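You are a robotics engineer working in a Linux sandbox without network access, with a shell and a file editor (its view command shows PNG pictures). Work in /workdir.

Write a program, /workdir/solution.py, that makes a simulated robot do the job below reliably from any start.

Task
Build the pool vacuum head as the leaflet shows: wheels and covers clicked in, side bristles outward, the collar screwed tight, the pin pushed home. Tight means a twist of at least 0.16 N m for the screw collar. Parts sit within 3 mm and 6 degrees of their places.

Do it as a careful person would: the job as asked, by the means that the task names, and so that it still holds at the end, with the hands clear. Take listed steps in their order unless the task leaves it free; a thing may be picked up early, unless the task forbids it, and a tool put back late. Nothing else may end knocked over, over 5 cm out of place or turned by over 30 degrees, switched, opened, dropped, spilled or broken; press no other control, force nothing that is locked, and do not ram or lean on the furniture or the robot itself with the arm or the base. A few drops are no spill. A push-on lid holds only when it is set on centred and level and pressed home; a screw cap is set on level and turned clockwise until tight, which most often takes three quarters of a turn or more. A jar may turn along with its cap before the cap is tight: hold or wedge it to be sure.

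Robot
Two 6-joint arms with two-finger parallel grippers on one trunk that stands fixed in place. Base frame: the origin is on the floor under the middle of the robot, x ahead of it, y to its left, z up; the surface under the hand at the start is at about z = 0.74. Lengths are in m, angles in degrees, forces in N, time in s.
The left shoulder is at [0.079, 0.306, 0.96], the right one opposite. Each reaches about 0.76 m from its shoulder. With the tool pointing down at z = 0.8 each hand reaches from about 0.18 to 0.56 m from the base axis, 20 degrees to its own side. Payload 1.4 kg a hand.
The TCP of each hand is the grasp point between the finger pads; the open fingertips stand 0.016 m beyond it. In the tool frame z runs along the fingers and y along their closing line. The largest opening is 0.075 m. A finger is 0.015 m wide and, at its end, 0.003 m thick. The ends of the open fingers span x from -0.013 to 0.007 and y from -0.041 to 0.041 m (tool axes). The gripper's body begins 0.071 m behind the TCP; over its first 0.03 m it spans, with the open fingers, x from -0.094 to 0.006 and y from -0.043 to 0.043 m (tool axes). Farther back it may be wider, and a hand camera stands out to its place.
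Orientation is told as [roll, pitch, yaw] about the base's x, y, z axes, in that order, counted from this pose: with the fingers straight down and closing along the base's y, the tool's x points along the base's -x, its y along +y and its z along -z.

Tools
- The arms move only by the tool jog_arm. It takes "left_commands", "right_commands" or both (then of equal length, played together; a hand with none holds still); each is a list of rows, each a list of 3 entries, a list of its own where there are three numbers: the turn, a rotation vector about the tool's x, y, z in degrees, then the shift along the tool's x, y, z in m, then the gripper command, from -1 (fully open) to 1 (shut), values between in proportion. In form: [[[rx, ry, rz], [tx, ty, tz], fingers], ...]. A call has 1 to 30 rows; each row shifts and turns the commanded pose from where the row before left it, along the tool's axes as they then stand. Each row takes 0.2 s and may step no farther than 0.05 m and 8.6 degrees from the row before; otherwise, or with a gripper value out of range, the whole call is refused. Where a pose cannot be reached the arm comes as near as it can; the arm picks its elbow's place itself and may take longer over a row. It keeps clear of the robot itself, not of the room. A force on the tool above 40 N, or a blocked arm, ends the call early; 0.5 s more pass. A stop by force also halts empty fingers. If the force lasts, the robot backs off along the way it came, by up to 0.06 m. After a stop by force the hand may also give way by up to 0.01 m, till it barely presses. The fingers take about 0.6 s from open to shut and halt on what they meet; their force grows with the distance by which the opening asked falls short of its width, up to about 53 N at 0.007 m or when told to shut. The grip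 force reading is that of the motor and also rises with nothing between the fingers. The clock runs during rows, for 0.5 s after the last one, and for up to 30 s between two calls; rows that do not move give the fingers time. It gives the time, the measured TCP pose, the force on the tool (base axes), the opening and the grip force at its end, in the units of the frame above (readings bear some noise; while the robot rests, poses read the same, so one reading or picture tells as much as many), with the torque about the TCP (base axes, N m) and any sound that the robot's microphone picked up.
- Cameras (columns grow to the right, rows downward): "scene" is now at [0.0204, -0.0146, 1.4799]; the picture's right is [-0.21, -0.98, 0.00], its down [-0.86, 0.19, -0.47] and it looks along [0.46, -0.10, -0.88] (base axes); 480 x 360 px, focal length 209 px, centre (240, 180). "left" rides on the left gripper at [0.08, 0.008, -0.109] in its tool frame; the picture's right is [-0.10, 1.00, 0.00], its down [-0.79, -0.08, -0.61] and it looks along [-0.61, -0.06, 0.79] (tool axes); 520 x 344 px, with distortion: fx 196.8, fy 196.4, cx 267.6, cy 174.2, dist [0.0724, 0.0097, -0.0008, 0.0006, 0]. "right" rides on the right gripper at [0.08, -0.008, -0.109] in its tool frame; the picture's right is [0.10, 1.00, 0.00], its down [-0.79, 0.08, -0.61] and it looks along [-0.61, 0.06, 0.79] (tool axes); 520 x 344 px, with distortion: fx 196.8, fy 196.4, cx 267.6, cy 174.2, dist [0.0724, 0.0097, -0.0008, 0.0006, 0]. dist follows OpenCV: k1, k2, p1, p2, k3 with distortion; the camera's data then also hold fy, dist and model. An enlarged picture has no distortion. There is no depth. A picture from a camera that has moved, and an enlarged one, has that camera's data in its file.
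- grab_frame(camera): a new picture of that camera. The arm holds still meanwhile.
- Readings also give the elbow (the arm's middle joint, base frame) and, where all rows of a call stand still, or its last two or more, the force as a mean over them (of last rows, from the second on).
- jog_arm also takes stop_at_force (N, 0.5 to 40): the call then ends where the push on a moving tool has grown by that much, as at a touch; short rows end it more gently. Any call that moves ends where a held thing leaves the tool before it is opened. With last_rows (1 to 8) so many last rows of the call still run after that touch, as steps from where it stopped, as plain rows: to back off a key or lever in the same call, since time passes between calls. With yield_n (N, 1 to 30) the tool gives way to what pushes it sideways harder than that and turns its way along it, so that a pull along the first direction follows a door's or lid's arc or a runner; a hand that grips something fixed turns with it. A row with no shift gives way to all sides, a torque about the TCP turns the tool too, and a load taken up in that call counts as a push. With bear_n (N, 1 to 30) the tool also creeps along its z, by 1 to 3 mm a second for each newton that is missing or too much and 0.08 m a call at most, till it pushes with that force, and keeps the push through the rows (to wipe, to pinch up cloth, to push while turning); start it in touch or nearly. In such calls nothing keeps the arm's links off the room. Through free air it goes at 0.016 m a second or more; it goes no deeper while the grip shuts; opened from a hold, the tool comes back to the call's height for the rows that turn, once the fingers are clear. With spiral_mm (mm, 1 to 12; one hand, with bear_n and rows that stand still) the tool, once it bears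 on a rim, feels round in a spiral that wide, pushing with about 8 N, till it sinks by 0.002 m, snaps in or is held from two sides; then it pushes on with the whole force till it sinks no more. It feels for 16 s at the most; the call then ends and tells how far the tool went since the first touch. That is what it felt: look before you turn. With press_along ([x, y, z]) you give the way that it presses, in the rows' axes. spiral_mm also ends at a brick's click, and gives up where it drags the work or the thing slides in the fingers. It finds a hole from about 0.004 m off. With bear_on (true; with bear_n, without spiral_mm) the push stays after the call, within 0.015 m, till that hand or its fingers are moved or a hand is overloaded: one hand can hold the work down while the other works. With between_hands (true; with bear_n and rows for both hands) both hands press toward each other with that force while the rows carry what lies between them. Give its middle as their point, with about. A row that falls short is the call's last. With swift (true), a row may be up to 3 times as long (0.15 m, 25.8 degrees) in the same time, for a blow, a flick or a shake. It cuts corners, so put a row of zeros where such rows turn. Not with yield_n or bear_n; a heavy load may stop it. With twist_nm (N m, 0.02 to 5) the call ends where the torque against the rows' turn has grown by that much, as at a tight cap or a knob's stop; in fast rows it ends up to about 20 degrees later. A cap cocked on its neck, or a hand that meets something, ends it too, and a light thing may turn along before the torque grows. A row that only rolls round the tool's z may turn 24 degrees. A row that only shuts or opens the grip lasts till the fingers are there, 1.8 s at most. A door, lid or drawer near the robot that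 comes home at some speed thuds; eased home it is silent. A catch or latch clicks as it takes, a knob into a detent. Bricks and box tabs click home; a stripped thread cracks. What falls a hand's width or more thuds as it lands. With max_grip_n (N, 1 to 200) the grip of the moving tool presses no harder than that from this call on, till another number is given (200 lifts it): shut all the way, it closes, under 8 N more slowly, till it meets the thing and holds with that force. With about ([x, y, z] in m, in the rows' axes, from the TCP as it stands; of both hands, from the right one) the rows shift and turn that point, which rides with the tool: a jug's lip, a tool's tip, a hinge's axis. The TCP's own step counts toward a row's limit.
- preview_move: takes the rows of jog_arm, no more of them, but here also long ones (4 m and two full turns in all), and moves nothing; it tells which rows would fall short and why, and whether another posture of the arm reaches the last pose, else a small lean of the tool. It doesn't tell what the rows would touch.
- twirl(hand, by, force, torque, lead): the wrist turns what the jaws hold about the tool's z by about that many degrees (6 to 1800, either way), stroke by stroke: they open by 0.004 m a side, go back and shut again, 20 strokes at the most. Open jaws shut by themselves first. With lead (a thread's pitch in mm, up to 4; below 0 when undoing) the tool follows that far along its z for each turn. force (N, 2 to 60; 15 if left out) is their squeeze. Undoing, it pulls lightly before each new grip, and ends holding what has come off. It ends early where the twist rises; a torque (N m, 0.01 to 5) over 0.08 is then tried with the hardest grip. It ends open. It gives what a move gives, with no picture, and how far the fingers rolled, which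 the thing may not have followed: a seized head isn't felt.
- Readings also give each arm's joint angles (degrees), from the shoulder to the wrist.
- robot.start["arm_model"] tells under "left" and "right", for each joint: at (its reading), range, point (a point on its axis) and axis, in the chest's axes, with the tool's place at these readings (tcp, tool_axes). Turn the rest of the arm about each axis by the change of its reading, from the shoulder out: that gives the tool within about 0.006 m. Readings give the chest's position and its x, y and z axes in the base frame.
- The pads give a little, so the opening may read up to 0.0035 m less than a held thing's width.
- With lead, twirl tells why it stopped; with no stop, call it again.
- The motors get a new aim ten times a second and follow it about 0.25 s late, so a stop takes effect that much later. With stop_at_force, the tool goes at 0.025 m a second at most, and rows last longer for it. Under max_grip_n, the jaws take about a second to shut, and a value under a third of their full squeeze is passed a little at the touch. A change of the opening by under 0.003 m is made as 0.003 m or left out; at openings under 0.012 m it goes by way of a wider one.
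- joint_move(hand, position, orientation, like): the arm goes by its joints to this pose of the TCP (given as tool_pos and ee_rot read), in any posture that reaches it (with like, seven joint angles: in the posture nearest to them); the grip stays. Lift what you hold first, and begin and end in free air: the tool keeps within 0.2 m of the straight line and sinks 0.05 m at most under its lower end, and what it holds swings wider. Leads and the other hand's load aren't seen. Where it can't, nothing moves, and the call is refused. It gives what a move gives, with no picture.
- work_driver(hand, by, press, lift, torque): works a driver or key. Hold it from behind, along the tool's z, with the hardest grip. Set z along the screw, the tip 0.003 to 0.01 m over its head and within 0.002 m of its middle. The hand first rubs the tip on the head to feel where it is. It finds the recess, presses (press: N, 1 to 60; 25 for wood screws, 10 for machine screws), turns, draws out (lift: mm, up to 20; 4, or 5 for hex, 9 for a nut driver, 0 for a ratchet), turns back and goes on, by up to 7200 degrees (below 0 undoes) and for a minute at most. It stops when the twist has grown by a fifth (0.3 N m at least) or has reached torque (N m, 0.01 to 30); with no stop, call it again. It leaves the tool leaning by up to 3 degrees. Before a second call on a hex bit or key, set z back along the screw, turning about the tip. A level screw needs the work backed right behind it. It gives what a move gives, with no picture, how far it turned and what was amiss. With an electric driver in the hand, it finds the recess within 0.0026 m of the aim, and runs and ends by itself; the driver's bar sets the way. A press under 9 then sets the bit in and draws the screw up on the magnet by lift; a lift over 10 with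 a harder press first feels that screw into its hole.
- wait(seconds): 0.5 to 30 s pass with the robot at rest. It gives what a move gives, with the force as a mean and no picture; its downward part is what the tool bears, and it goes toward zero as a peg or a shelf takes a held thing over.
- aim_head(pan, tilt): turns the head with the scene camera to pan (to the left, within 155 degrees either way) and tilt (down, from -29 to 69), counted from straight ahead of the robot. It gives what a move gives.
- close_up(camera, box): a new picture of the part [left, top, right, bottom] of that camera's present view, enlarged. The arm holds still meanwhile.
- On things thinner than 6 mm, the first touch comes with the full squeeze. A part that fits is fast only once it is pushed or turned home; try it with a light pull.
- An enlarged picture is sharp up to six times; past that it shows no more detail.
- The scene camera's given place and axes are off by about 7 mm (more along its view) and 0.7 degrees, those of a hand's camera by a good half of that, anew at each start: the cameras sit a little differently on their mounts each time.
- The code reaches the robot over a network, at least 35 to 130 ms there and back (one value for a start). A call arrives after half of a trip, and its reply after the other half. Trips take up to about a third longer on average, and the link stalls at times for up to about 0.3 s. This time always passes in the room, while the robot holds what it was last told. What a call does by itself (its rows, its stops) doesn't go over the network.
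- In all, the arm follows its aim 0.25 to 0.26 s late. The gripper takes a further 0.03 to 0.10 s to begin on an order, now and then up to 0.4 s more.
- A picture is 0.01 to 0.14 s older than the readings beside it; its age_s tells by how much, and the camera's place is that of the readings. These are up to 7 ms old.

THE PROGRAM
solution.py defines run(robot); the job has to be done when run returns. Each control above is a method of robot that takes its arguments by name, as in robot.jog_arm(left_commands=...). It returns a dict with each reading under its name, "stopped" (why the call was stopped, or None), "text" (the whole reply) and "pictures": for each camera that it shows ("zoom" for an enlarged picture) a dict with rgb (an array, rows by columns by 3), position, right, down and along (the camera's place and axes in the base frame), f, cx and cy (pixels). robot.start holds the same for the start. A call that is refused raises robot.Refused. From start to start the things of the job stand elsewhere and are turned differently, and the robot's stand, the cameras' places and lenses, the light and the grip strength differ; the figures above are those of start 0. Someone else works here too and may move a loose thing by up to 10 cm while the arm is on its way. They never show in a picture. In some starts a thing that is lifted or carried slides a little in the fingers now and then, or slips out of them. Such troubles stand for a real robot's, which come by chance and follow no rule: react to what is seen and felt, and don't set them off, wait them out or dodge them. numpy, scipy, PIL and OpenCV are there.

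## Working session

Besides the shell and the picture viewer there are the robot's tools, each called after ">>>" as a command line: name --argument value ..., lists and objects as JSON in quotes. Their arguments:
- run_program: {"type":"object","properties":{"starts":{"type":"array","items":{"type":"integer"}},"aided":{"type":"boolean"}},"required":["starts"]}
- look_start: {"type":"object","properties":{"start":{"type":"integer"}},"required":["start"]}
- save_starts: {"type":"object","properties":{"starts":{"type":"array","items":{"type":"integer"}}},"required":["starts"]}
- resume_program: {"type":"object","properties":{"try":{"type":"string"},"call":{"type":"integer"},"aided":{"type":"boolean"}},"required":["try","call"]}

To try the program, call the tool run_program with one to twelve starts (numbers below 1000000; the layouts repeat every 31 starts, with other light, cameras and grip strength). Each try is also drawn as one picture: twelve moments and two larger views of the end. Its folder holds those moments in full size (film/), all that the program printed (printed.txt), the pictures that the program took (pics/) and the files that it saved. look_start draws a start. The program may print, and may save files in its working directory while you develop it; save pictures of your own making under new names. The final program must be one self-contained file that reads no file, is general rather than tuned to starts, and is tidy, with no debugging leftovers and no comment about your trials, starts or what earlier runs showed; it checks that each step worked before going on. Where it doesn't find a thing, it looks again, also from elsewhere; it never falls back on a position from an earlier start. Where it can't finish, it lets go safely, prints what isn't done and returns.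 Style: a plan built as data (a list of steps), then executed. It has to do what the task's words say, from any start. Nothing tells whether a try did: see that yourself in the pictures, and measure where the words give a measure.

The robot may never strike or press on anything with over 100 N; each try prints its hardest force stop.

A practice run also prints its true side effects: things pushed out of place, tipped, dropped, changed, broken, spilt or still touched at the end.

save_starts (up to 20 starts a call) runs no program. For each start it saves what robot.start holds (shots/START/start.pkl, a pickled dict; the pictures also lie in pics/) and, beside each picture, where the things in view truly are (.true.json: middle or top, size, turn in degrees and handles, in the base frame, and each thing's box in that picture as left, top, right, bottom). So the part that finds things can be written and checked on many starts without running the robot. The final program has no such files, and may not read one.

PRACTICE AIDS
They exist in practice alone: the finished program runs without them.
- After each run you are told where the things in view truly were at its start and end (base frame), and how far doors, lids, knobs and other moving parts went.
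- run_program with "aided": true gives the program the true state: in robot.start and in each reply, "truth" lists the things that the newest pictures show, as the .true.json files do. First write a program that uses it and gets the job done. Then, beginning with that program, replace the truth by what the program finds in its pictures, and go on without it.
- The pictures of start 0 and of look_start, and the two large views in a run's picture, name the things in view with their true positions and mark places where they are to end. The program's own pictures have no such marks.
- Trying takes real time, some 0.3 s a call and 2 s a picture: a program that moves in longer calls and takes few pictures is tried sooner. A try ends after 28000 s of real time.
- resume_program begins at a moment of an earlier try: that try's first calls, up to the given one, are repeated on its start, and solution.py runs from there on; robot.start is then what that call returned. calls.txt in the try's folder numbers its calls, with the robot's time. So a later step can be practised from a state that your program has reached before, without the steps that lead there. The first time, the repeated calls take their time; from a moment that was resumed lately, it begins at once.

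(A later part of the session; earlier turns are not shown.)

>>> run_program --starts '[238,240,242,246,224,226,234,236,233,227,219,221]'

```text
start 238: the program ran to its end; ended at 2183 s after 1240 calls; force stops 0; side effects: none; picture: runs/030_start238/film.png
truly, at the start (base frame, m): vacuum head deck middle [0.381, -0.035, 0.771], turned -90.0 degrees; ballast weight middle [0.305, 0.519, 0.748], turned 20.0 degrees; ballast weight middle [0.561, 0.35, 0.748], turned -73.0 degrees; ballast weight middle [0.377, 0.491, 0.748], turned -146.0 degrees; ballast weight middle [0.479, 0.404, 0.748], turned -15.0 degrees; side brush middle [0.307, -0.323, 0.752], turned 55.0 degrees; side brush middle [0.587, -0.302, 0.752], turned -17.0 degrees; slip ring middle [0.554, 0.102, 0.756], turned -106.0 degrees; hose swivel middle [0.524, -0.112, 0.769], turned -116.0 degrees; pole fork middle [0.531, -0.203, 0.802], turned -108.0 degrees; vacuum wheel middle [0.641, 0.425, 0.76], turned -104.0 degrees; weight cover middle [0.379, -0.429, 0.748], turned -23.0 degrees; vacuum wheel middle [0.32, 0.315, 0.76], turned 74.0 degrees; weight cover middle [0.281, -0.457, 0.748], turned -14.0 degrees; vacuum wheel middle [0.344, 0.404, 0.76], turned 113.0 degrees; weight cover middle [0.68, -0.387, 0.748], turned -133.0 degrees
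truly, at the end (base frame, m): vacuum head deck middle [0.375, -0.03, 0.771], turned -91.0 degrees; ballast weight middle [0.34, 0.047, 0.764], turned -90.0 degrees; ballast weight middle [0.338, -0.106, 0.764], turned -91.0 degrees; ballast weight middle [0.41, -0.107, 0.764], turned 89.0 degrees; ballast weight middle [0.412, 0.047, 0.764], turned -91.0 degrees; side brush middle [0.378, 0.146, 0.768], turned 90.0 degrees; side brush middle [0.373, -0.205, 0.768], turned -91.0 degrees; slip ring middle [0.375, -0.03, 0.792], turned -150.0 degrees; hose swivel middle [0.375, -0.03, 0.824], turned -102.0 degrees; pole fork middle [0.429, -0.03, 0.818], turned -91.0 degrees; fork pin middle [0.429, -0.039, 0.79], turned -91.0 degrees; vacuum wheel middle [0.413, 0.104, 0.761], turned -92.0 degrees; weight cover middle [0.34, 0.048, 0.769], turned 89.0 degrees; vacuum wheel middle [0.341, 0.105, 0.761], turned 89.0 degrees; weight cover middle [0.338, -0.106, 0.769], turned 89.0 degrees; vacuum wheel middle [0.337, -0.163, 0.761], turned -91.0 degrees

start 240: the program ran to its end; ended at 1989 s after 1206 calls; force stops 0; side effects: none; picture: runs/030_start240/film.png
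truly, at the start (base frame, m): vacuum head deck middle [0.346, 0.0, 0.771], turned -90.0 degrees; ballast weight middle [0.569, 0.337, 0.748], turned -23.0 degrees; ballast weight middle [0.217, 0.211, 0.748], turned -160.0 degrees; ballast weight middle [0.334, 0.537, 0.748], turned -2.0 degrees; ballast weight middle [0.507, 0.392, 0.748], turned -150.0 degrees; side brush middle [0.328, -0.369, 0.752], turned 162.0 degrees; side brush middle [0.406, -0.329, 0.752], turned 14.0 degrees; slip ring middle [0.496, 0.13, 0.756], turned -89.0 degrees; hose swivel middle [0.531, 0.065, 0.769], turned -96.0 degrees; pole fork middle [0.463, -0.186, 0.802], turned -59.0 degrees; fork pin middle [0.411, -0.235, 0.748], turned -134.0 degrees; vacuum wheel middle [0.255, 0.43, 0.76], turned 0.0 degrees; weight cover middle [0.293, -0.286, 0.748], turned -14.0 degrees; vacuum wheel middle [0.36, 0.33, 0.757], turned -11.0 degrees; weight cover middle [0.236, -0.352, 0.748], turned 90.0 degrees; vacuum wheel middle [0.532, 0.217, 0.76], turned 116.0 degrees
truly, at the end (base frame, m): vacuum head deck middle [0.345, 0.005, 0.771], turned -95.0 degrees; ballast weight middle [0.375, -0.075, 0.764], turned -94.0 degrees; ballast weight middle [0.387, 0.079, 0.764], turned 85.0 degrees; ballast weight middle [0.304, -0.069, 0.764], turned -94.0 degrees; ballast weight middle [0.315, 0.085, 0.764], turned 85.0 degrees; side brush middle [0.332, -0.17, 0.768], turned -94.0 degrees; side brush middle [0.359, 0.18, 0.768], turned 86.0 degrees; slip ring middle [0.345, 0.005, 0.792], turned -168.0 degrees; hose swivel middle [0.345, 0.005, 0.824], turned 158.0 degrees; pole fork middle [0.399, 0.001, 0.818], turned -95.0 degrees; fork pin middle [0.398, -0.007, 0.79], turned -95.0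 degrees; vacuum wheel middle [0.392, 0.136, 0.761], turned -95.0 degrees; weight cover middle [0.316, 0.085, 0.769], turned 85.0 degrees; vacuum wheel middle [0.32, 0.142, 0.761], turned -94.0 degrees; weight cover middle [0.303, -0.069, 0.769], turned -94.0 degrees; vacuum wheel middle [0.371, -0.131, 0.761], turned 86.0 degrees

start 242: the program ran to its end; ended at 2413 s after 1438 calls; force stops 0; side effects: none; picture: runs/030_start242/film.png
truly, at the start (base frame, m): vacuum head deck middle [0.381, 0.035, 0.771], turned -90.0 degrees; ballast weight middle [0.494, 0.584, 0.748], turned -170.0 degrees; ballast weight middle [0.337, 0.469, 0.748], turned -3.0 degrees; ballast weight middle [0.551, 0.451, 0.748], turned 16.0 degrees; ballast weight middle [0.609, 0.323, 0.748], turned 141.0 degrees; side brush middle [0.556, -0.222, 0.752], turned 89.0 degrees; side brush middle [0.429, -0.317, 0.752], turned 163.0 degrees; slip ring middle [0.567, 0.191, 0.756], turned -112.0 degrees; hose swivel middle [0.484, 0.135, 0.769], turned -60.0 degrees; pole fork middle [0.512, -0.138, 0.802], turned -61.0 degrees; fork pin middle [0.353, -0.444, 0.748], turned -150.0 degrees; vacuum wheel middle [0.22, 0.315, 0.757], turned 134.0 degrees; weight cover middle [0.313, -0.224, 0.748], turned 45.0 degrees; vacuum wheel middle [0.257, 0.415, 0.76], turned -169.0 degrees; weight cover middle [0.348, -0.353, 0.748], turned 82.0 degrees; vacuum wheel middle [0.362, 0.343, 0.757], turned 26.0 degrees
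truly, at the end (base frame, m): vacuum head deck middle [0.378, 0.038, 0.771], turned -90.0 degrees; ballast weight middle [0.341, -0.039, 0.764], turned -90.0 degrees; ballast weight middle [0.413, -0.039, 0.764], turned -90.0 degrees; ballast weight middle [0.414, 0.115, 0.764], turned 90.0 degrees; side brush middle [0.377, -0.138, 0.768], turned -90.0 degrees; side brush middle [0.378, 0.213, 0.768], turned 90.0 degrees; hose swivel middle [0.377, 0.038, 0.824], turned -94.0 degrees; pole fork middle [0.432, 0.038, 0.818], turned -90.0 degrees; fork pin middle [0.431, 0.029, 0.79], turned -92.0 degrees; vacuum wheel middle [0.341, -0.096, 0.761], turned 90.0 degrees; weight cover middle [0.341, -0.039, 0.769], turned 90.0 degrees; vacuum wheel middle [0.413, -0.096, 0.761], turned -90.0 degrees; weight cover middle [0.414, 0.115, 0.769], turned -90.0 degrees; vacuum wheel middle [0.414, 0.172, 0.761], turned -90.0 degrees; weight cover middle [0.413, -0.039, 0.769], turned 90.0 degrees; vacuum wheel middle [0.342, 0.172, 0.761], turned 90.0 degrees
Trying to fit the wheel no. 2: the left forearm leant on something, up to 5 N.
Trying to fit the wheel no. 2: the left forearm leant on something, up to 6 N.
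Trying to fit the cover no. 3: the cover is not where it was.
Trying to fit the ring: the ring is out of reach.
Trying to fit the collar: the collar is out of reach.

start 246: the program ran to its end; ended at 2064 s after 1182 calls; force stops 0; side effects: none; picture: runs/030_start246/film.png
truly, at the start (base frame, m): vacuum head deck middle [0.346, 0.0, 0.771], turned -90.0 degrees; ballast weight middle [0.212, 0.352, 0.748], turned -118.0 degrees; ballast weight middle [0.53, 0.524, 0.748], turned -7.0 degrees; ballast weight middle [0.278, 0.4, 0.748], turned -37.0 degrees; ballast weight middle [0.374, 0.483, 0.748], turned 3.0 degrees; side brush middle [0.333, -0.534, 0.752], turned -6.0 degrees; side brush middle [0.339, -0.424, 0.752], turned -34.0 degrees; slip ring middle [0.507, 0.145, 0.756], turned -95.0 degrees; hose swivel middle [0.537, 0.002, 0.769], turned -113.0 degrees; pole fork middle [0.504, -0.171, 0.802], turned -87.0 degrees; fork pin middle [0.214, -0.164, 0.748], turned 132.0 degrees; vacuum wheel middle [0.241, 0.183, 0.757], turned -131.0 degrees; weight cover middle [0.252, -0.241, 0.748], turned -173.0 degrees; vacuum wheel middle [0.535, 0.353, 0.76], turned -35.0 degrees; weight cover middle [0.302, -0.319, 0.748], turned -126.0 degrees; vacuum wheel middle [0.22, 0.483, 0.76], turned -6.0 degrees
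truly, at the end (base frame, m): vacuum head deck middle [0.342, 0.003, 0.771], turned -90.0 degrees; ballast weight middle [0.306, 0.08, 0.764], turned 90.0 degrees; ballast weight middle [0.378, -0.075, 0.764], turned -90.0 degrees; ballast weight middle [0.379, 0.08, 0.764], turned -90.0 degrees; ballast weight middle [0.306, -0.074, 0.764], turned -90.0 degrees; side brush middle [0.342, -0.173, 0.768], turned -90.0 degrees; side brush middle [0.342, 0.179, 0.768], turned 90.0 degrees; slip ring middle [0.342, 0.003, 0.792], turned -124.0 degrees; hose swivel middle [0.342, 0.003, 0.824], turned 97.0 degrees; pole fork middle [0.397, 0.003, 0.818], turned -90.0 degrees; fork pin middle [0.397, -0.005, 0.79], turned -90.0 degrees; vacuum wheel middle [0.306, 0.137, 0.761], turned 90.0 degrees; weight cover middle [0.306, -0.074, 0.769], turned -90.0 degrees; vacuum wheel middle [0.306, -0.131, 0.761], turned -89.0 degrees; weight cover middle [0.306, 0.08, 0.769], turned -90.0 degrees; vacuum wheel middle [0.378, 0.137, 0.761], turned 90.0 degrees
Trying to fit the weight no. 3: the weight is not in its seat.

start 224: the program ran to its end; ended at 2145 s after 1236 calls; force stops 0; side effects: none; picture: runs/030_start224/film.png
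truly, at the start (base frame, m): vacuum head deck middle [0.416, 0.0, 0.771], turned -90.0 degrees; ballast weight middle [0.356, 0.492, 0.748], turned -22.0 degrees; ballast weight middle [0.332, 0.403, 0.748], turned 109.0 degrees; ballast weight middle [0.598, 0.339, 0.748], turned -48.0 degrees; ballast weight middle [0.653, 0.263, 0.748], turned -147.0 degrees; side brush middle [0.37, -0.452, 0.752], turned 48.0 degrees; side brush middle [0.347, -0.243, 0.752], turned -125.0 degrees; slip ring middle [0.566, 0.139, 0.756], turned -86.0 degrees; hose swivel middle [0.606, -0.254, 0.769], turned -130.0 degrees; pole fork middle [0.553, -0.184, 0.802], turned -96.0 degrees; vacuum wheel middle [0.425, 0.328, 0.757], turned -104.0 degrees; weight cover middle [0.394, -0.368, 0.748], turned -76.0 degrees; vacuum wheel middle [0.511, 0.194, 0.76], turned 154.0 degrees; weight cover middle [0.575, -0.336, 0.748], turned 56.0 degrees; vacuum wheel middle [0.474, 0.445, 0.76], turned 79.0 degrees; weight cover middle [0.5, -0.42, 0.748], turned 29.0 degrees
truly, at the end (base frame, m): vacuum head deck middle [0.414, 0.0, 0.771], turned -91.0 degrees; ballast weight middle [0.379, 0.078, 0.764], turned -91.0 degrees; ballast weight middle [0.376, -0.076, 0.764], turned -91.0 degrees; ballast weight middle [0.448, -0.077, 0.764], turned -91.0 degrees; ballast weight middle [0.451, 0.076, 0.764], turned 89.0 degrees; side brush middle [0.417, 0.176, 0.768], turned 89.0 degrees; side brush middle [0.411, -0.175, 0.768], turned -91.0 degrees; slip ring middle [0.413, 0.0, 0.792], turned -163.0 degrees; hose swivel middle [0.413, 0.0, 0.824], turned -87.0 degrees; pole fork middle [0.468, 0.0, 0.818], turned -91.0 degrees; fork pin middle [0.468, -0.008, 0.79], turned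 -91.0 degrees; vacuum wheel middle [0.452, 0.134, 0.761], turned -91.0 degrees; weight cover middle [0.379, 0.078, 0.769], turned 89.0 degrees; vacuum wheel middle [0.447, -0.134, 0.761], turned 89.0 degrees; weight cover middle [0.448, -0.077, 0.769], turned 89.0 degrees; vacuum wheel middle [0.38, 0.135, 0.761], turned 89.0 degrees
Trying to fit the cover no. 1: the cover is not where it was.

start 226: the program ran to its end; ended at 2028 s after 1177 calls; force stops 0; side effects: none; picture: runs/030_start226/film.png
truly, at the start (base frame, m): vacuum head deck middle [0.381, 0.035, 0.771], turned -90.0 degrees; ballast weight middle [0.246, 0.447, 0.748], turned -12.0 degrees; ballast weight middle [0.377, 0.479, 0.748], turned -139.0 degrees; ballast weight middle [0.64, 0.457, 0.748], turned -1.0 degrees; ballast weight middle [0.426, 0.57, 0.748], turned -1.0 degrees; side brush middle [0.27, -0.208, 0.752], turned 61.0 degrees; side brush middle [0.632, -0.26, 0.752], turned -157.0 degrees; slip ring middle [0.525, 0.17, 0.756], turned -73.0 degrees; hose swivel middle [0.516, -0.244, 0.769], turned -175.0 degrees; pole fork middle [0.534, -0.156, 0.802], turned -92.0 degrees; vacuum wheel middle [0.254, 0.234, 0.76], turned -126.0 degrees; weight cover middle [0.371, -0.333, 0.748], turned 17.0 degrees; vacuum wheel middle [0.576, 0.259, 0.76], turned -154.0 degrees; weight cover middle [0.468, -0.357, 0.748], turned 51.0 degrees; vacuum wheel middle [0.542, 0.407, 0.76], turned -106.0 degrees; vacuum wheel middle [0.565, 0.516, 0.76], turned -70.0 degrees
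truly, at the end (base frame, m): vacuum head deck middle [0.379, 0.04, 0.771], turned -89.0 degrees; ballast weight middle [0.342, 0.117, 0.764], turned -89.0 degrees; ballast weight middle [0.344, -0.037, 0.764], turned 91.0 degrees; ballast weight middle [0.415, 0.118, 0.764], turned -90.0 degrees; ballast weight middle [0.416, -0.036, 0.764], turned -89.0 degrees; side brush middle [0.377, 0.216, 0.768], turned 91.0 degrees; side brush middle [0.381, -0.135, 0.768], turned -89.0 degrees; slip ring middle [0.379, 0.04, 0.792], turned 137.0 degrees; hose swivel middle [0.379, 0.04, 0.824], turned -142.0 degrees; pole fork middle [0.433, 0.041, 0.818], turned -89.0 degrees; fork pin middle [0.433, 0.033, 0.79], turned -89.0 degrees; vacuum wheel middle [0.344, -0.094, 0.761], turned -89.0 degrees; weight cover middle [0.342, 0.117, 0.769], turned 91.0 degrees; vacuum wheel middle [0.342, 0.174, 0.761], turned -90.0 degrees; weight cover middle [0.344, -0.037, 0.769], turned 91.0 degrees; vacuum wheel middle [0.416, -0.093, 0.761], turned -89.0 degrees
Trying to fit the wheel no. 4: the wheel is not where it was.

start 234: the program ran to its end; ended at 2288 s after 1383 calls; force stops 0; side effects: none; picture: runs/030_start234/film.png
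truly, at the start (base frame, m): vacuum head deck middle [0.381, -0.035, 0.771], turned -90.0 degrees; ballast weight middle [0.324, 0.374, 0.748], turned -61.0 degrees; ballast weight middle [0.32, 0.492, 0.748], turned -15.0 degrees; ballast weight middle [0.595, 0.283, 0.748], turned -56.0 degrees; ballast weight middle [0.506, 0.391, 0.748], turned -173.0 degrees; side brush middle [0.546, -0.474, 0.752], turned 57.0 degrees; side brush middle [0.326, -0.565, 0.752], turned 168.0 degrees; slip ring middle [0.543, 0.093, 0.756], turned -83.0 degrees; hose swivel middle [0.58, -0.042, 0.769], turned -69.0 degrees; pole fork middle [0.548, -0.234, 0.802], turned -69.0 degrees; fork pin middle [0.496, -0.418, 0.748], turned 151.0 degrees; vacuum wheel middle [0.503, 0.278, 0.76], turned -96.0 degrees; weight cover middle [0.647, -0.326, 0.748], turned -1.0 degrees; vacuum wheel middle [0.276, 0.128, 0.757], turned 158.0 degrees; weight cover middle [0.276, -0.331, 0.748], turned -154.0 degrees; vacuum wheel middle [0.384, 0.291, 0.76], turned -13.0 degrees
truly, at the end (base frame, m): vacuum head deck middle [0.38, -0.034, 0.771], turned -93.0 degrees; ballast weight middle [0.42, 0.041, 0.764], turned 86.0 degrees; ballast weight middle [0.348, 0.045, 0.764], turned -93.0 degrees; ballast weight middle [0.411, -0.113, 0.764], turned -93.0 degrees; ballast weight middle [0.339, -0.109, 0.764], turned 87.0 degrees; side brush middle [0.39, 0.141, 0.768], turned 87.0 degrees; side brush middle [0.37, -0.21, 0.768], turned -93.0 degrees; slip ring middle [0.38, -0.034, 0.792], turned -96.0 degrees; hose swivel middle [0.379, -0.034, 0.824], turned -150.0 degrees; pole fork middle [0.433, -0.036, 0.818], turned -93.0 degrees; fork pin middle [0.433, -0.045, 0.79],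 turned -94.0 degrees; vacuum wheel middle [0.351, 0.102, 0.761], turned -94.0 degrees; weight cover middle [0.411, -0.113, 0.769], turned 87.0 degrees; vacuum wheel middle [0.423, 0.098, 0.761], turned 87.0 degrees; weight cover middle [0.339, -0.109, 0.769], turned -93.0 degrees; vacuum wheel middle [0.408, -0.17, 0.761], turned -94.0 degrees
Trying to fit the wheel no. 4: something holds the hand back.
Trying to fit the brush no. 1: the brush has turned too far in the fingers.
Trying to fit the collar: the collar is not in its seat.

start 236: the program ran to its end; ended at 2638 s after 1615 calls; force stops 0; side effects: none; picture: runs/030_start236/film.png
truly, at the start (base frame, m): vacuum head deck middle [0.452, -0.106, 0.771], turned -90.0 degrees; ballast weight middle [0.46, 0.229, 0.748], turned 8.0 degrees; ballast weight middle [0.423, 0.438, 0.748], turned -119.0 degrees; ballast weight middle [0.342, 0.308, 0.748], turned -12.0 degrees; ballast weight middle [0.511, 0.461, 0.748], turned -110.0 degrees; side brush middle [0.438, -0.505, 0.752], turned -91.0 degrees; side brush middle [0.623, -0.356, 0.752], turned 156.0 degrees; slip ring middle [0.604, 0.029, 0.756], turned -93.0 degrees; hose swivel middle [0.655, -0.085, 0.769], turned -61.0 degrees; pole fork middle [0.547, -0.329, 0.802], turned -110.0 degrees; fork pin middle [0.651, -0.423, 0.748], turned 78.0 degrees; vacuum wheel middle [0.705, 0.214, 0.76], turned 162.0 degrees; weight cover middle [0.386, -0.388, 0.748], turned -136.0 degrees; vacuum wheel middle [0.606, 0.274, 0.76], turned -108.0 degrees; weight cover middle [0.343, -0.53, 0.748], turned -56.0 degrees; vacuum wheel middle [0.543, 0.373, 0.76], turned 36.0 degrees
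truly, at the end (base frame, m): vacuum head deck middle [0.436, -0.108, 0.771], turned -91.0 degrees; ballast weight middle [0.473, -0.031, 0.764], turned -91.0 degrees; ballast weight middle [0.4, -0.184, 0.764], turned 90.0 degrees; ballast weight middle [0.401, -0.031, 0.764], turned -91.0 degrees; ballast weight middle [0.471, -0.186, 0.764], turned -91.0 degrees; side brush middle [0.438, 0.068, 0.768], turned 90.0 degrees; side brush middle [0.434, -0.284, 0.768], turned -90.0 degrees; slip ring middle [0.436, -0.108, 0.792], turned -153.0 degrees; hose swivel middle [0.436, -0.108, 0.824], turned 11.0 degrees; pole fork middle [0.49, -0.108, 0.818], turned -91.0 degrees; fork pin middle [0.49, -0.116, 0.79], turned -91.0 degrees; vacuum wheel middle [0.474, 0.026, 0.761], turned 90.0 degrees; weight cover middle [0.401, -0.031, 0.769], turned -91.0 degrees; vacuum wheel middle [0.402, 0.026, 0.761], turned -91.0 degrees; weight cover middle [0.473, -0.031, 0.769], turned 89.0 degrees; vacuum wheel middle [0.471, -0.242, 0.761], turned -90.0 degrees

start 233: the program ran to its end; ended at 1949 s after 1139 calls; force stops 0; side effects: none; picture: runs/030_start233/film.png
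truly, at the start (base frame, m): vacuum head deck middle [0.381, 0.106, 0.771], turned -90.0 degrees; ballast weight middle [0.548, 0.512, 0.748], turned -25.0 degrees; ballast weight middle [0.365, 0.644, 0.748], turned 86.0 degrees; ballast weight middle [0.362, 0.481, 0.748], turned 2.0 degrees; ballast weight middle [0.584, 0.338, 0.748], turned 40.0 degrees; side brush middle [0.602, -0.203, 0.752], turned -39.0 degrees; side brush middle [0.578, -0.37, 0.752], turned 136.0 degrees; slip ring middle [0.536, 0.226, 0.756], turned -90.0 degrees; hose swivel middle [0.499, 0.149, 0.769], turned -92.0 degrees; pole fork middle [0.556, -0.092, 0.802], turned -103.0 degrees; fork pin middle [0.686, -0.23, 0.748], turned 131.0 degrees; vacuum wheel middle [0.467, 0.439, 0.76], turned 97.0 degrees; weight cover middle [0.453, -0.213, 0.748], turned 174.0 degrees; vacuum wheel middle [0.604, 0.582, 0.76], turned 154.0 degrees; weight cover middle [0.313, -0.171, 0.748], turned 142.0 degrees; vacuum wheel middle [0.247, 0.501, 0.76], turned -51.0 degrees
truly, at the end (base frame, m): vacuum head deck middle [0.378, 0.109, 0.771], turned -90.0 degrees; ballast weight middle [0.342, 0.186, 0.764], turned -90.0 degrees; ballast weight middle [0.414, 0.032, 0.764], turned -90.0 degrees; ballast weight middle [0.342, 0.032, 0.764], turned -90.0 degrees; ballast weight middle [0.414, 0.186, 0.764], turned -90.0 degrees; side brush middle [0.378, -0.066, 0.768], turned -90.0 degrees; side brush middle [0.377, 0.285, 0.768], turned 90.0 degrees; hose swivel middle [0.378, 0.109, 0.824], turned 134.0 degrees; pole fork middle [0.432, 0.11, 0.818], turned -90.0 degrees; fork pin middle [0.432, 0.102, 0.79], turned -90.0 degrees; vacuum wheel middle [0.343, -0.025, 0.761], turned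 90.0 degrees; weight cover middle [0.342, 0.186, 0.769], turned -89.0 degrees; vacuum wheel middle [0.413, 0.243, 0.761], turned 90.0 degrees; weight cover middle [0.414, 0.186, 0.769], turned 91.0 degrees; vacuum wheel middle [0.341, 0.243, 0.761], turned -91.0 degrees; weight cover middle [0.414, 0.032, 0.769], turned 90.0 degrees

start 227: the program ran to its end; ended at 3214 s after 2029 calls; force stops 0; side effects: none; picture: runs/030_start227/film.png
truly, at the start (base frame, m): vacuum head deck middle [0.416, -0.141, 0.771], turned -90.0 degrees; ballast weight middle [0.443, 0.351, 0.748], turned 84.0 degrees; ballast weight middle [0.281, 0.244, 0.748], turned 122.0 degrees; ballast weight middle [0.626, 0.325, 0.748], turned -78.0 degrees; ballast weight middle [0.376, 0.32, 0.748], turned -33.0 degrees; side brush middle [0.409, -0.471, 0.752], turned -131.0 degrees; side brush middle [0.556, -0.584, 0.752], turned 59.0 degrees; slip ring middle [0.571, -0.021, 0.756], turned -90.0 degrees; hose swivel middle [0.513, -0.068, 0.769], turned -96.0 degrees; pole fork middle [0.541, -0.323, 0.802], turned -81.0 degrees; fork pin middle [0.47, -0.527, 0.748], turned -9.0 degrees; vacuum wheel middle [0.328, 0.177, 0.76], turned -112.0 degrees; weight cover middle [0.486, -0.41, 0.748], turned -109.0 degrees; vacuum wheel middle [0.661, 0.194, 0.76], turned 112.0 degrees; vacuum wheel middle [0.636, 0.121, 0.76], turned -137.0 degrees; weight cover middle [0.314, -0.405, 0.748], turned 154.0 degrees
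truly, at the end (base frame, m): vacuum head deck middle [0.387, -0.147, 0.771], turned -94.0 degrees; ballast weight middle [0.417, -0.226, 0.764], turned -94.0 degrees; ballast weight middle [0.346, -0.221, 0.764], turned 86.0 degrees; ballast weight middle [0.428, -0.072, 0.764], turned -94.0 degrees; ballast weight middle [0.357, -0.067, 0.764], turned -94.0 degrees; side brush middle [0.4, 0.028, 0.768], turned 86.0 degrees; side brush middle [0.375, -0.322, 0.768], turned -94.0 degrees; slip ring middle [0.387, -0.147, 0.792], turned -4.0 degrees; hose swivel middle [0.387, -0.146, 0.824], turned 97.0 degrees; pole fork middle [0.441, -0.15, 0.818], turned -94.0 degrees; fork pin middle [0.441, -0.159, 0.79], turned -94.0 degrees; vacuum wheel middle [0.342, -0.278, 0.761], turned -93.0 degrees; weight cover middle [0.429, -0.073, 0.769], turned -95.0 degrees; vacuum wheel middle [0.361, -0.01, 0.761], turned 86.0 degrees; weight cover middle [0.418, -0.226, 0.769], turned 86.0 degrees; vacuum wheel middle [0.413, -0.283, 0.761], turned 87.0 degrees
Trying to fit the cover no. 4: the cover does not go in.
Trying to fit the fork: the fork does not go in.

start 219: the program ran to its end; ended at 2050 s after 1173 calls; force stops 0; side effects: none; picture: runs/030_start219/film.png
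truly, at the start (base frame, m): vacuum head deck middle [0.346, -0.071, 0.771], turned -90.0 degrees; ballast weight middle [0.584, 0.265, 0.748], turned 121.0 degrees; ballast weight middle [0.32, 0.473, 0.748], turned -127.0 degrees; ballast weight middle [0.539, 0.38, 0.748], turned 68.0 degrees; ballast weight middle [0.268, 0.358, 0.748], turned 47.0 degrees; side brush middle [0.243, -0.505, 0.752], turned 28.0 degrees; side brush middle [0.429, -0.388, 0.752], turned -74.0 degrees; slip ring middle [0.52, 0.076, 0.756], turned -86.0 degrees; hose swivel middle [0.462, -0.308, 0.769], turned 166.0 degrees; pole fork middle [0.49, -0.239, 0.802], turned -92.0 degrees; fork pin middle [0.268, -0.318, 0.748], turned -120.0 degrees; vacuum wheel middle [0.435, 0.118, 0.757], turned 174.0 degrees; weight cover middle [0.592, -0.356, 0.748], turned -43.0 degrees; vacuum wheel middle [0.524, 0.194, 0.76], turned -147.0 degrees; weight cover middle [0.338, -0.418, 0.748], turned 49.0 degrees; vacuum wheel middle [0.396, 0.386, 0.76], turned -111.0 degrees
truly, at the end (base frame, m): vacuum head deck middle [0.341, -0.067, 0.771], turned -90.0 degrees; ballast weight middle [0.376, 0.011, 0.764], turned 90.0 degrees; ballast weight middle [0.305, -0.144, 0.764], turned 91.0 degrees; ballast weight middle [0.377, -0.143, 0.764], turned -89.0 degrees; ballast weight middle [0.304, 0.01, 0.764], turned -89.0 degrees; side brush middle [0.342, -0.242, 0.768], turned -90.0 degrees; side brush middle [0.34, 0.109, 0.768], turned 91.0 degrees; slip ring middle [0.341, -0.066, 0.792], turned -40.0 degrees; hose swivel middle [0.341, -0.067, 0.824], turned -146.0 degrees; pole fork middle [0.395, -0.066, 0.818], turned -90.0 degrees; fork pin middle [0.395, -0.074, 0.79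], turned -91.0 degrees; vacuum wheel middle [0.376, 0.067, 0.761], turned 90.0 degrees; weight cover middle [0.377, -0.144, 0.769], turned 91.0 degrees; vacuum wheel middle [0.304, 0.067, 0.761], turned -90.0 degrees; weight cover middle [0.304, 0.01, 0.769], turned 91.0 degrees; vacuum wheel middle [0.306, -0.201, 0.761], turned 91.0 degrees
Trying to fit the wheel no. 4: something holds the hand back.
Trying to fit the ring: 'NoneType' object has no attribute 'tool'.

start 221: the program ran to its end; ended at 2364 s after 1434 calls; force stops 0; side effects: none; picture: runs/030_start221/film.png
truly, at the start (base frame, m): vacuum head deck middle [0.452, -0.035, 0.771], turned -90.0 degrees; ballast weight middle [0.399, 0.461, 0.748], turned -92.0 degrees; ballast weight middle [0.33, 0.288, 0.748], turned -152.0 degrees; ballast weight middle [0.324, 0.167, 0.748], turned -18.0 degrees; ballast weight middle [0.351, 0.38, 0.748], turned 21.0 degrees; side brush middle [0.68, -0.354, 0.752], turned -11.0 degrees; side brush middle [0.482, -0.381, 0.752], turned 147.0 degrees; slip ring middle [0.606, 0.099, 0.756], turned -108.0 degrees; hose swivel middle [0.628, 0.007, 0.769], turned -58.0 degrees; pole fork middle [0.585, -0.216, 0.802], turned -61.0 degrees; fork pin middle [0.549, -0.292, 0.748], turned 163.0 degrees; vacuum wheel middle [0.507, 0.339, 0.76], turned -141.0 degrees; weight cover middle [0.436, -0.462, 0.748], turned -88.0 degrees; vacuum wheel middle [0.581, 0.36, 0.76], turned 54.0 degrees; weight cover middle [0.545, -0.457, 0.748], turned 39.0 degrees; vacuum wheel middle [0.674, 0.283, 0.76], turned 51.0 degrees
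truly, at the end (base frame, m): vacuum head deck middle [0.446, -0.032, 0.771], turned -91.0 degrees; ballast weight middle [0.411, 0.045, 0.764], turned 89.0 degrees; ballast weight middle [0.483, 0.044, 0.764], turned 89.0 degrees; ballast weight middle [0.481, -0.11, 0.764], turned 89.0 degrees; ballast weight middle [0.409, -0.109, 0.764], turned -91.0 degrees; side brush middle [0.448, 0.143, 0.768], turned 89.0 degrees; side brush middle [0.444, -0.208, 0.768], turned -91.0 degrees; hose swivel middle [0.447, -0.032, 0.824], turned -135.0 degrees; pole fork middle [0.5, -0.033, 0.818], turned -91.0 degrees; fork pin middle [0.5, -0.041, 0.79], turned -91.0 degrees; vacuum wheel middle [0.408, -0.166, 0.761], turned -90.0 degrees; weight cover middle [0.411, 0.045, 0.769], turned 89.0 degrees; vacuum wheel middle [0.48, -0.167, 0.761], turned 90.0 degrees; weight cover middle [0.409, -0.109, 0.769], turned 89.0 degrees; vacuum wheel middle [0.412, 0.102, 0.761], turned 89.0 degrees; weight cover middle [0.483, 0.044, 0.769], turned -91.0 degrees
Trying to fit the cover no. 4: something holds the hand back.
Trying to fit the brush no. 1: something holds the hand back.
```

```bash
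cd /workdir; ls runs | grep "^029\|^030"; grep -n -B14 -A22 "NoneType" runs/030_start219/log.txt | cut -c1-200 | head -80
```

```text
030_start219
030_start221
030_start224
030_start226
030_start227
030_start233
030_start234
030_start236
030_start238
030_start240
030_start242
030_start246
487- 758  1276    fit 255 inspect ring [2.05, 0.53] [516.4  84.5 756.7]
488- 760  1279 trim 2 [ 0.   0.3  0.  -0.3 -0.7  0. ]
489- 761  1282 grip 41.8 43.0 13.0
490- 763  1285    fit 256 held ring 0.51 [516.3  84.6 782.3]
491- 763  1285 held 0.51 [-0.1  0.1 -0.1  0.1 -0.3 -0.2] w 41.8
492- 763  1285 place True [337.6 -59.2 808.7] q [50.9 40.9 88.5 31.8 84.5 -5.4]
493- 768  1293    fit 258 held ring 0.53 [338.  -59.5 819.8]
494- 768  1293 held 0.53 [ 1.7  0.   4.3 -0.   2.7  0. ] w 41.5
495- 768  1293 standing 27.0 [0.1 0.4] [2.7 1.4 0. ]
496- 771  1296    fit 260 held ring 0.49 [338.8 -62.8 812.7]
497- 771  1296 standing 20.0 [ 0.8 -3.5] [-0.9 -0.5 -0.2]
498- 774  1301 trim 3 [ 0.   0.5  0.  -0.1  0.1  0. ]
499- 775  1303 KEYS {'stopped in row 8 (left hand)': 'the held thing left the tool; the commanded pose is now the measured one'}
500- 775  1303 STOPPED stopped in row 8 (left hand): the held thing left the tool; the commanded pose is now the measured one | time: 1302.9 left_tool_pos: [0.3355, -0.0564, 0.8146] left_ee_rot: [-3.8
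501: 776  1304 TROUBLE AttributeError("'NoneType' object has no attribute 'tool'") Traceback (most recent call last):
502-  File "solution.py", line 2361, in run
503-    self.try_gate(self.next_gate())
504-    ~~~~~~~~~~~~~^^^^^^^^^^^^^^^^^^
505-  File "solution.py", line 2316, in try_gate
506-    self.look()
507-    ~~~~~~~~~^^
508-  File "solution.py", line 2259, in look
509-    self.worker.sight_seat(reach)
510-    ~~~~~~~~~~~~~~~~~~~~~~^^^^^^^
511-  File "solution.py", line 2127, in sight_seat
512-    self.check_grip()
513-    ~~~~~~~~~~~~~~~^^
514-  File "solution.py", line 2037, in check_grip
515-    raise Lost(f'the {self.fallen[0].name} has slipped out of the fingers')
516-<run_path>.Lost: the ring has slipped out of the fingers
517-
518-During handling of the above exception, another exception occurred:
519-
520-Traceback (most recent call last):
521-  File "solution.py", line 2633, in attempt
522-    return action(self, *arguments)
523-  File "solution.py", line 2492, in mount
--
527-    return SEATINGS.get(kind, Seating)(self, seat, tool).run()
528-           ~~~~~~~~~~~~~~~~~~~~~~~~~~~~~~~~~~~~~~~~~~~~~~~~~^^
529-  File "solution.py", line 2367, in run
530-    self.draw_back()
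531-    ~~~~~~~~~~~~~~^^
532-  File "solution.py", line 2349, in draw_back
533-    distance = self.kind.gates[0][0] + 10 - self.standing()[0]
534-                                            ~~~~~~~~~~~~~^^
535-  File "solution.py", line 2253, in standing
536-    part = inv(self.bench.deck) @ self.worker.held()
537-                                  ~~~~~~~~~~~~~~~~^^
538-  File "solution.py", line 1835, in held
539-    return self.arm.T @ inv(self.hold.tool)
540-                            ^^^^^^^^^^^^^^
541:AttributeError: 'NoneType' object has no attribute 'tool'
542-
543- 781  1314 suspects [(1.57, [335.0, -64.0, 776.0])]
544- 794  1335    fit 261 fallen ring 2.11 [338.3 -59.8 791.3]
545- 794  1335    fit 262 fallen ring 2.11 [338.3 -59.8 791.3]
546- 794  1335    fit 263 fallen ring 2.11 [338.3 -59.8 791.3]
547- 802  1364    fit 264 inspect ring [2.41, 0.64] [338.  -59.7 792.8]
548- 802  1364 take ring right 1.6 at [338.  -59.7 792.8] w 0.043000000000000003 q [ 34.4  28.8 108.9  37.7  91.1  81.4]
549- 804  1367    fit 265 inspect ring [2.32, 0.63] [337.9 -59.8 793. ]
550- 806  1369    fit 266 inspect ring [2.28, 0.62] [338.  -60.1 792.5]
551- 809  1374 trim 3 [ 0.   0.2  0.  -0.3  0.6  0.2]
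552- 810  1376 grip 42.2 43.0 12.5
553- 812  1379    fit 267 held ring 0.56 [336.5 -60.  817.5]
554- 812  1379 held 0.56 [ 1.   0.  -0.3 -0.2  0.4 -0.2] w 42.2
555- 812  1379 place True [338.8 -59.2 808. ] q [ 43.9  34.7  98.6  42.8  88.9 -29.3]
556- 816  1386    fit 269 held ring 0.58 [337.8 -60.9 823.4]
557- 816  1386 standing 30.4 [-0.9 -0.3] [ 0.3  0.1 -0.1]
558- 819  1389    fit 271 held ring 0.59 [340.9 -58.3 813.1]
559- 819  1389 standing 20.1 [2.2 2.5] [ 0.9 -0.6 -0.1]
560- 819  1389 trim 0 [0.  0.8 0.  0.3 0.3 0. ]
561- 821  1392    fit 273 held ring 0.62 [338.5 -61.3 799.3]
562- 821  1392 held 0.62 [ 0.4 -0.1 -0.6  0.8 -1.3 -0. ] w 42.2
563- 821  1392 standing 6.1 [-0.1 -0.1] [ 0.7 -0.4 -0. ]
```

```bash
cd /workdir; for d in runs/030_*; do echo "== $d"; grep -h "stroke\|resists\|SEATED collar" $d/log.txt | tail -4 | cut -c1-190; grep -h " PIN " $d/log.txt | tail -3 | tr '\n' ';'; echo; grep -h "HEARD" $d/log.txt | sed 's/^ *[0-9]* *[0-9]* HEARD//' | sort | uniq -c; done; cat runs/030_start219/printed.txt
```

```text
== runs/030_start219
1015  1802 SEATED collar 0.47 0.50 [-0.2  0.   0.5 -1.5 -1.6 -0. ] [-0.3  0.2  0.1] 
1019  1817 resists [-0.1  0.  -0.1  0.1 -0.1  0.1] [-0.01, -0.01, 0.45]
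1019  1817 stroke 11 True w 54.2 [  1.8  -0.   -0.7  -0.2   0.3 -72.6] [-0.01, -0.01, 0.45] [ 0.4 -1.4 -0.2]
1024  1825 SEATED collar 0.49 0.49 [ 0.   0.  -0.1  0.3 -0.8  0. ] [-0.1  0.1 -0.2] 
1150  2007 PIN 5.0 -0.3;1171  2040 PIN 1.1 -0.1;
      8  snap
== runs/030_start221
1271  2113 SEATED collar 0.42 0.44 [-0.3 -0.2  0.3 -1.5  0.7 -0. ] [-0.4 -0.3  0.5] 
1278  2132 resists [-0.  -0.   0.  -0.1 -0.   0.3] [0.06, 0.01, 0.57]
1278  2132 stroke 10 True w 54.0 [  0.5  -1.3  -1.2  -1.2   0.1 -84.4] [0.06, 0.01, 0.57] [2.6 0.9 0.9]
1283  2141 SEATED collar 0.44 0.44 [-0.2 -0.1 -0.2 -2.   0.1 -0. ] [-0.3 -0.1 -0.2] 
1408  2320 PIN 6.0 1.3;1432  2354 PIN 1.1 1.6;
      8  snap
== runs/030_start224
1074  1894 SEATED collar 0.58 0.60 [-0.7 -0.1  0.6  0.3 -0.7  0. ] [-0.9 -0.4  1.2] 
1081  1913 resists [-0.1  0.  -0.   0.1 -0.1  0.2] [0.03, -0.01, 0.52]
1081  1913 stroke 11 True w 54.2 [  0.1  -0.3  -1.6  -1.3   0.9 -88.6] [0.03, -0.01, 0.52] [ 0.4 -0.9  0.6]
1086  1922 SEATED collar 0.61 0.62 [-0.3 -0.   0.   0.4  0.1  0. ] [-0.4 -0.   0.1] 
1212  2101 PIN 4.6 -0.0;1234  2135 PIN 1.2 1.6;
      1  pop
      9  snap
== runs/030_start226
 985  1730 SEATED collar 0.49 0.49 [-0.3  0.1  0.4  0.3 -0.1  0. ] [-0.4  0.3  0.1] 
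 990  1746 resists [ 0.  -0.   0.   0.   0.   0.3] [0.17, -0.02, 0.37]
 990  1746 stroke 11 True w 54.7 [ -0.    0.6  -0.2  -0.4   0.3 -56.6] [0.17, -0.02, 0.37] [-0.2  0.   0. ]
 995  1753 SEATED collar 0.49 0.49 [-0.1 -0.1  0.1  0.3 -0.1  0. ] [-0.2 -0.4  0.6] 
1153  1984 PIN 10.8 1.8;1175  2017 PIN 1.5 1.8;
      8  snap
== runs/030_start227
1509  2468 SEATED collar 0.52 0.52 [-0.1  0.1  0.4 -1.9 -1.5 -0. ] [-0.1  0.2  0.2] 
1514  2483 resists [-0.1  0.  -0.1  0.1 -0.1  0.3] [0.01, -0.01, 0.47]
1514  2483 stroke 21 True w 54.3 [  1.1   1.   -0.3  -0.4  -0.2 -52.7] [0.01, -0.01, 0.47] [-0.1 -1.6  0.2]
1519  2490 SEATED collar 0.53 0.55 [-0.1  0.2 -0.4 -2.1 -1.2 -0. ] [-0.1  0.3 -0.6] 
1976  3116 PIN 5.2 -0.5;1998  3148 PIN 3.2 2.6;2027  3205 PIN 1.6 1.7;
      8  snap
== runs/030_start233
 949  1648 SEATED collar 0.50 0.51 [-0.2 -0.5  0.8  0.1 -0.4 -0. ] [-0.3 -0.7  1.3] 
 953  1664 resists [-0.1  0.  -0.1  0.1 -0.1 -0.3] [0.1, 0.0, 0.46]
 953  1664 stroke 11 True w 54.3 [  0.5  -0.7  -0.4  -0.4   0.2 -69.9] [0.1, 0.0, 0.46] [ 0.1 -1.7  0.8]
 958  1672 SEATED collar 0.53 0.54 [-0.2 -0.1 -0.   0.  -0.2  0. ] [-0.2 -0.5  0.9] 
1113  1904 PIN 4.4 1.0;1137  1939 PIN 0.4 1.1;
      8  snap
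== runs/030_start234
1150  1950 SEATED collar 0.59 0.59 [-0.1  0.   0.3  0.3 -0.3  0. ] [-0.2 -0.1  0.4] 
1156  1961 resists [-0.1 -0.1  0.1 -0.1 -0.1 -0.2] [0.09, 0.02, 0.44]
1156  1961 stroke 12 True w 54.5 [-0.4 -0.   0.1 -0.2  0.2 -3.9] [0.09, 0.02, 0.44] [ 1.4 -4.3 -0.9]
1161  1965 SEATED collar 0.56 0.57 [-0.   0.1 -0.  -1.2  1.1  0. ] [-0.   0.1 -0.1] 
1335  2210 PIN 1.3 4.7;1356  2242 PIN 2.1 0.1;1381  2278 PIN 1.5 1.9;
      8  snap
== runs/030_start236
1380  2277 resists [-0.   0.  -0.1 -0.   0.   1.1] [-0.13, 0.24, 0.33]
1381  2279 resists [-0.  -0.   0.  -0.1  0.   0.5] [-0.25, 0.6, 0.31]
1381  2279 stroke 20 True w 54.3 [ -0.2   0.4  -0.1   0.1  -0.2 -13.8] [-0.25, 0.6, 0.31] [ 2.5  0.9 -1.1]
1386  2284 SEATED collar 0.57 0.58 [-0.  -0.   0.3 -1.6 -1.4 -0. ] [-0.  -0.1  0.2] 
1592  2597 PIN 7.1 0.2;1613  2629 PIN 0.9 -2.4;
      8  snap
== runs/030_start238
1028  1839 SEATED collar 0.56 0.57 [-0.1  0.   0.3 -0.1  0.4  0. ] [-0.2  0.1  0.1] 
1032  1852 resists [ 0.  -0.   0.1 -0.1  0.   0.2] [0.11, -0.01, 0.44]
1032  1852 stroke 17 True w 54.0 [  1.5   2.3  -0.4  -0.    0.1 -45.2] [0.11, -0.01, 0.44] [-2.4 -3.4  0.8]
1037  1858 SEATED collar 0.56 0.57 [-0.  -0.   0.1 -1.8 -1.1  0. ] [-0.  0.  0.] 
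1185  2078 PIN 6.0 -0.2;1207  2111 PIN 2.2 0.8;1238  2173 PIN 0.9 0.9;
      8  snap
== runs/030_start240
1018  1728 SEATED collar 0.56 0.55 [-0.2 -0.1  0.2 -0.3  0.6 -0. ] [-0.2 -0.1  0.2] 
1024  1738 resists [ 0.  -0.   0.   0.  -0.   0.2] [0.11, -0.07, 0.48]
1024  1738 stroke 11 True w 54.4 [ 1.2  0.2 -0.1 -0.6  0.1 -0.8] [0.11, -0.07, 0.48] [-1.4 -2.8 -0.1]
1029  1742 SEATED collar 0.54 0.55 [-0.  -0.1  0.2  0.1  0.1 -0. ] [-0.  -0.1  0.1] 
1181  1945 PIN 3.4 0.6;1204  1979 PIN 1.5 0.9;
      8  snap
== runs/030_start242
1270  2158 SEATED collar 0.54 0.54 [-0.2 -0.1  0.6 -1.8 -0.9  0. ] [-0.2 -0.1  0.6] 
1276  2176 resists [-0.  -0.  -0.   0.  -0.1  0.3] [0.03, -0.05, 0.44]
1276  2176 stroke 10 True w 54.2 [ -1.4   0.8  -0.6  -0.2   0.2 -84.5] [0.03, -0.05, 0.44] [-1.8 -3.  -0.2]
1281  2185 SEATED collar 0.57 0.59 [-0.3 -0.2  0.3  0.  -0.2  0. ] [-0.4 -0.3  0.4] 
1414  2371 PIN 6.5 0.6;1436  2403 PIN 1.3 1.4;
      8  snap
== runs/030_start246
1039  1845 SEATED collar 0.51 0.51 [-0.  -0.   0.2 -1.7 -1.3 -0. ] [-0.  -0.   0.1] 
1043  1852 resists [ 0.1  0.  -0.1  0.1  0.   0.3] [0.06, 0.0, 0.51]
1043  1852 stroke 11 True w 54.3 [-0.3  0.8 -0.  -0.5  0.1 -5.1] [0.06, 0.0, 0.51] [ 0.2 -2.5 -0.4]
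1048  1857 SEATED collar 0.55 0.55 [-0.   0.   0.  -1.8 -1.3  0. ] [-0.1  0.   0. ] 
1159  2022 PIN 5.5 -2.5;1180  2054 PIN 0.9 0.4;
      8  snap
Trying to fit the wheel no. 4: something holds the hand back.
Trying to fit the ring: 'NoneType' object has no attribute 'tool'.
```

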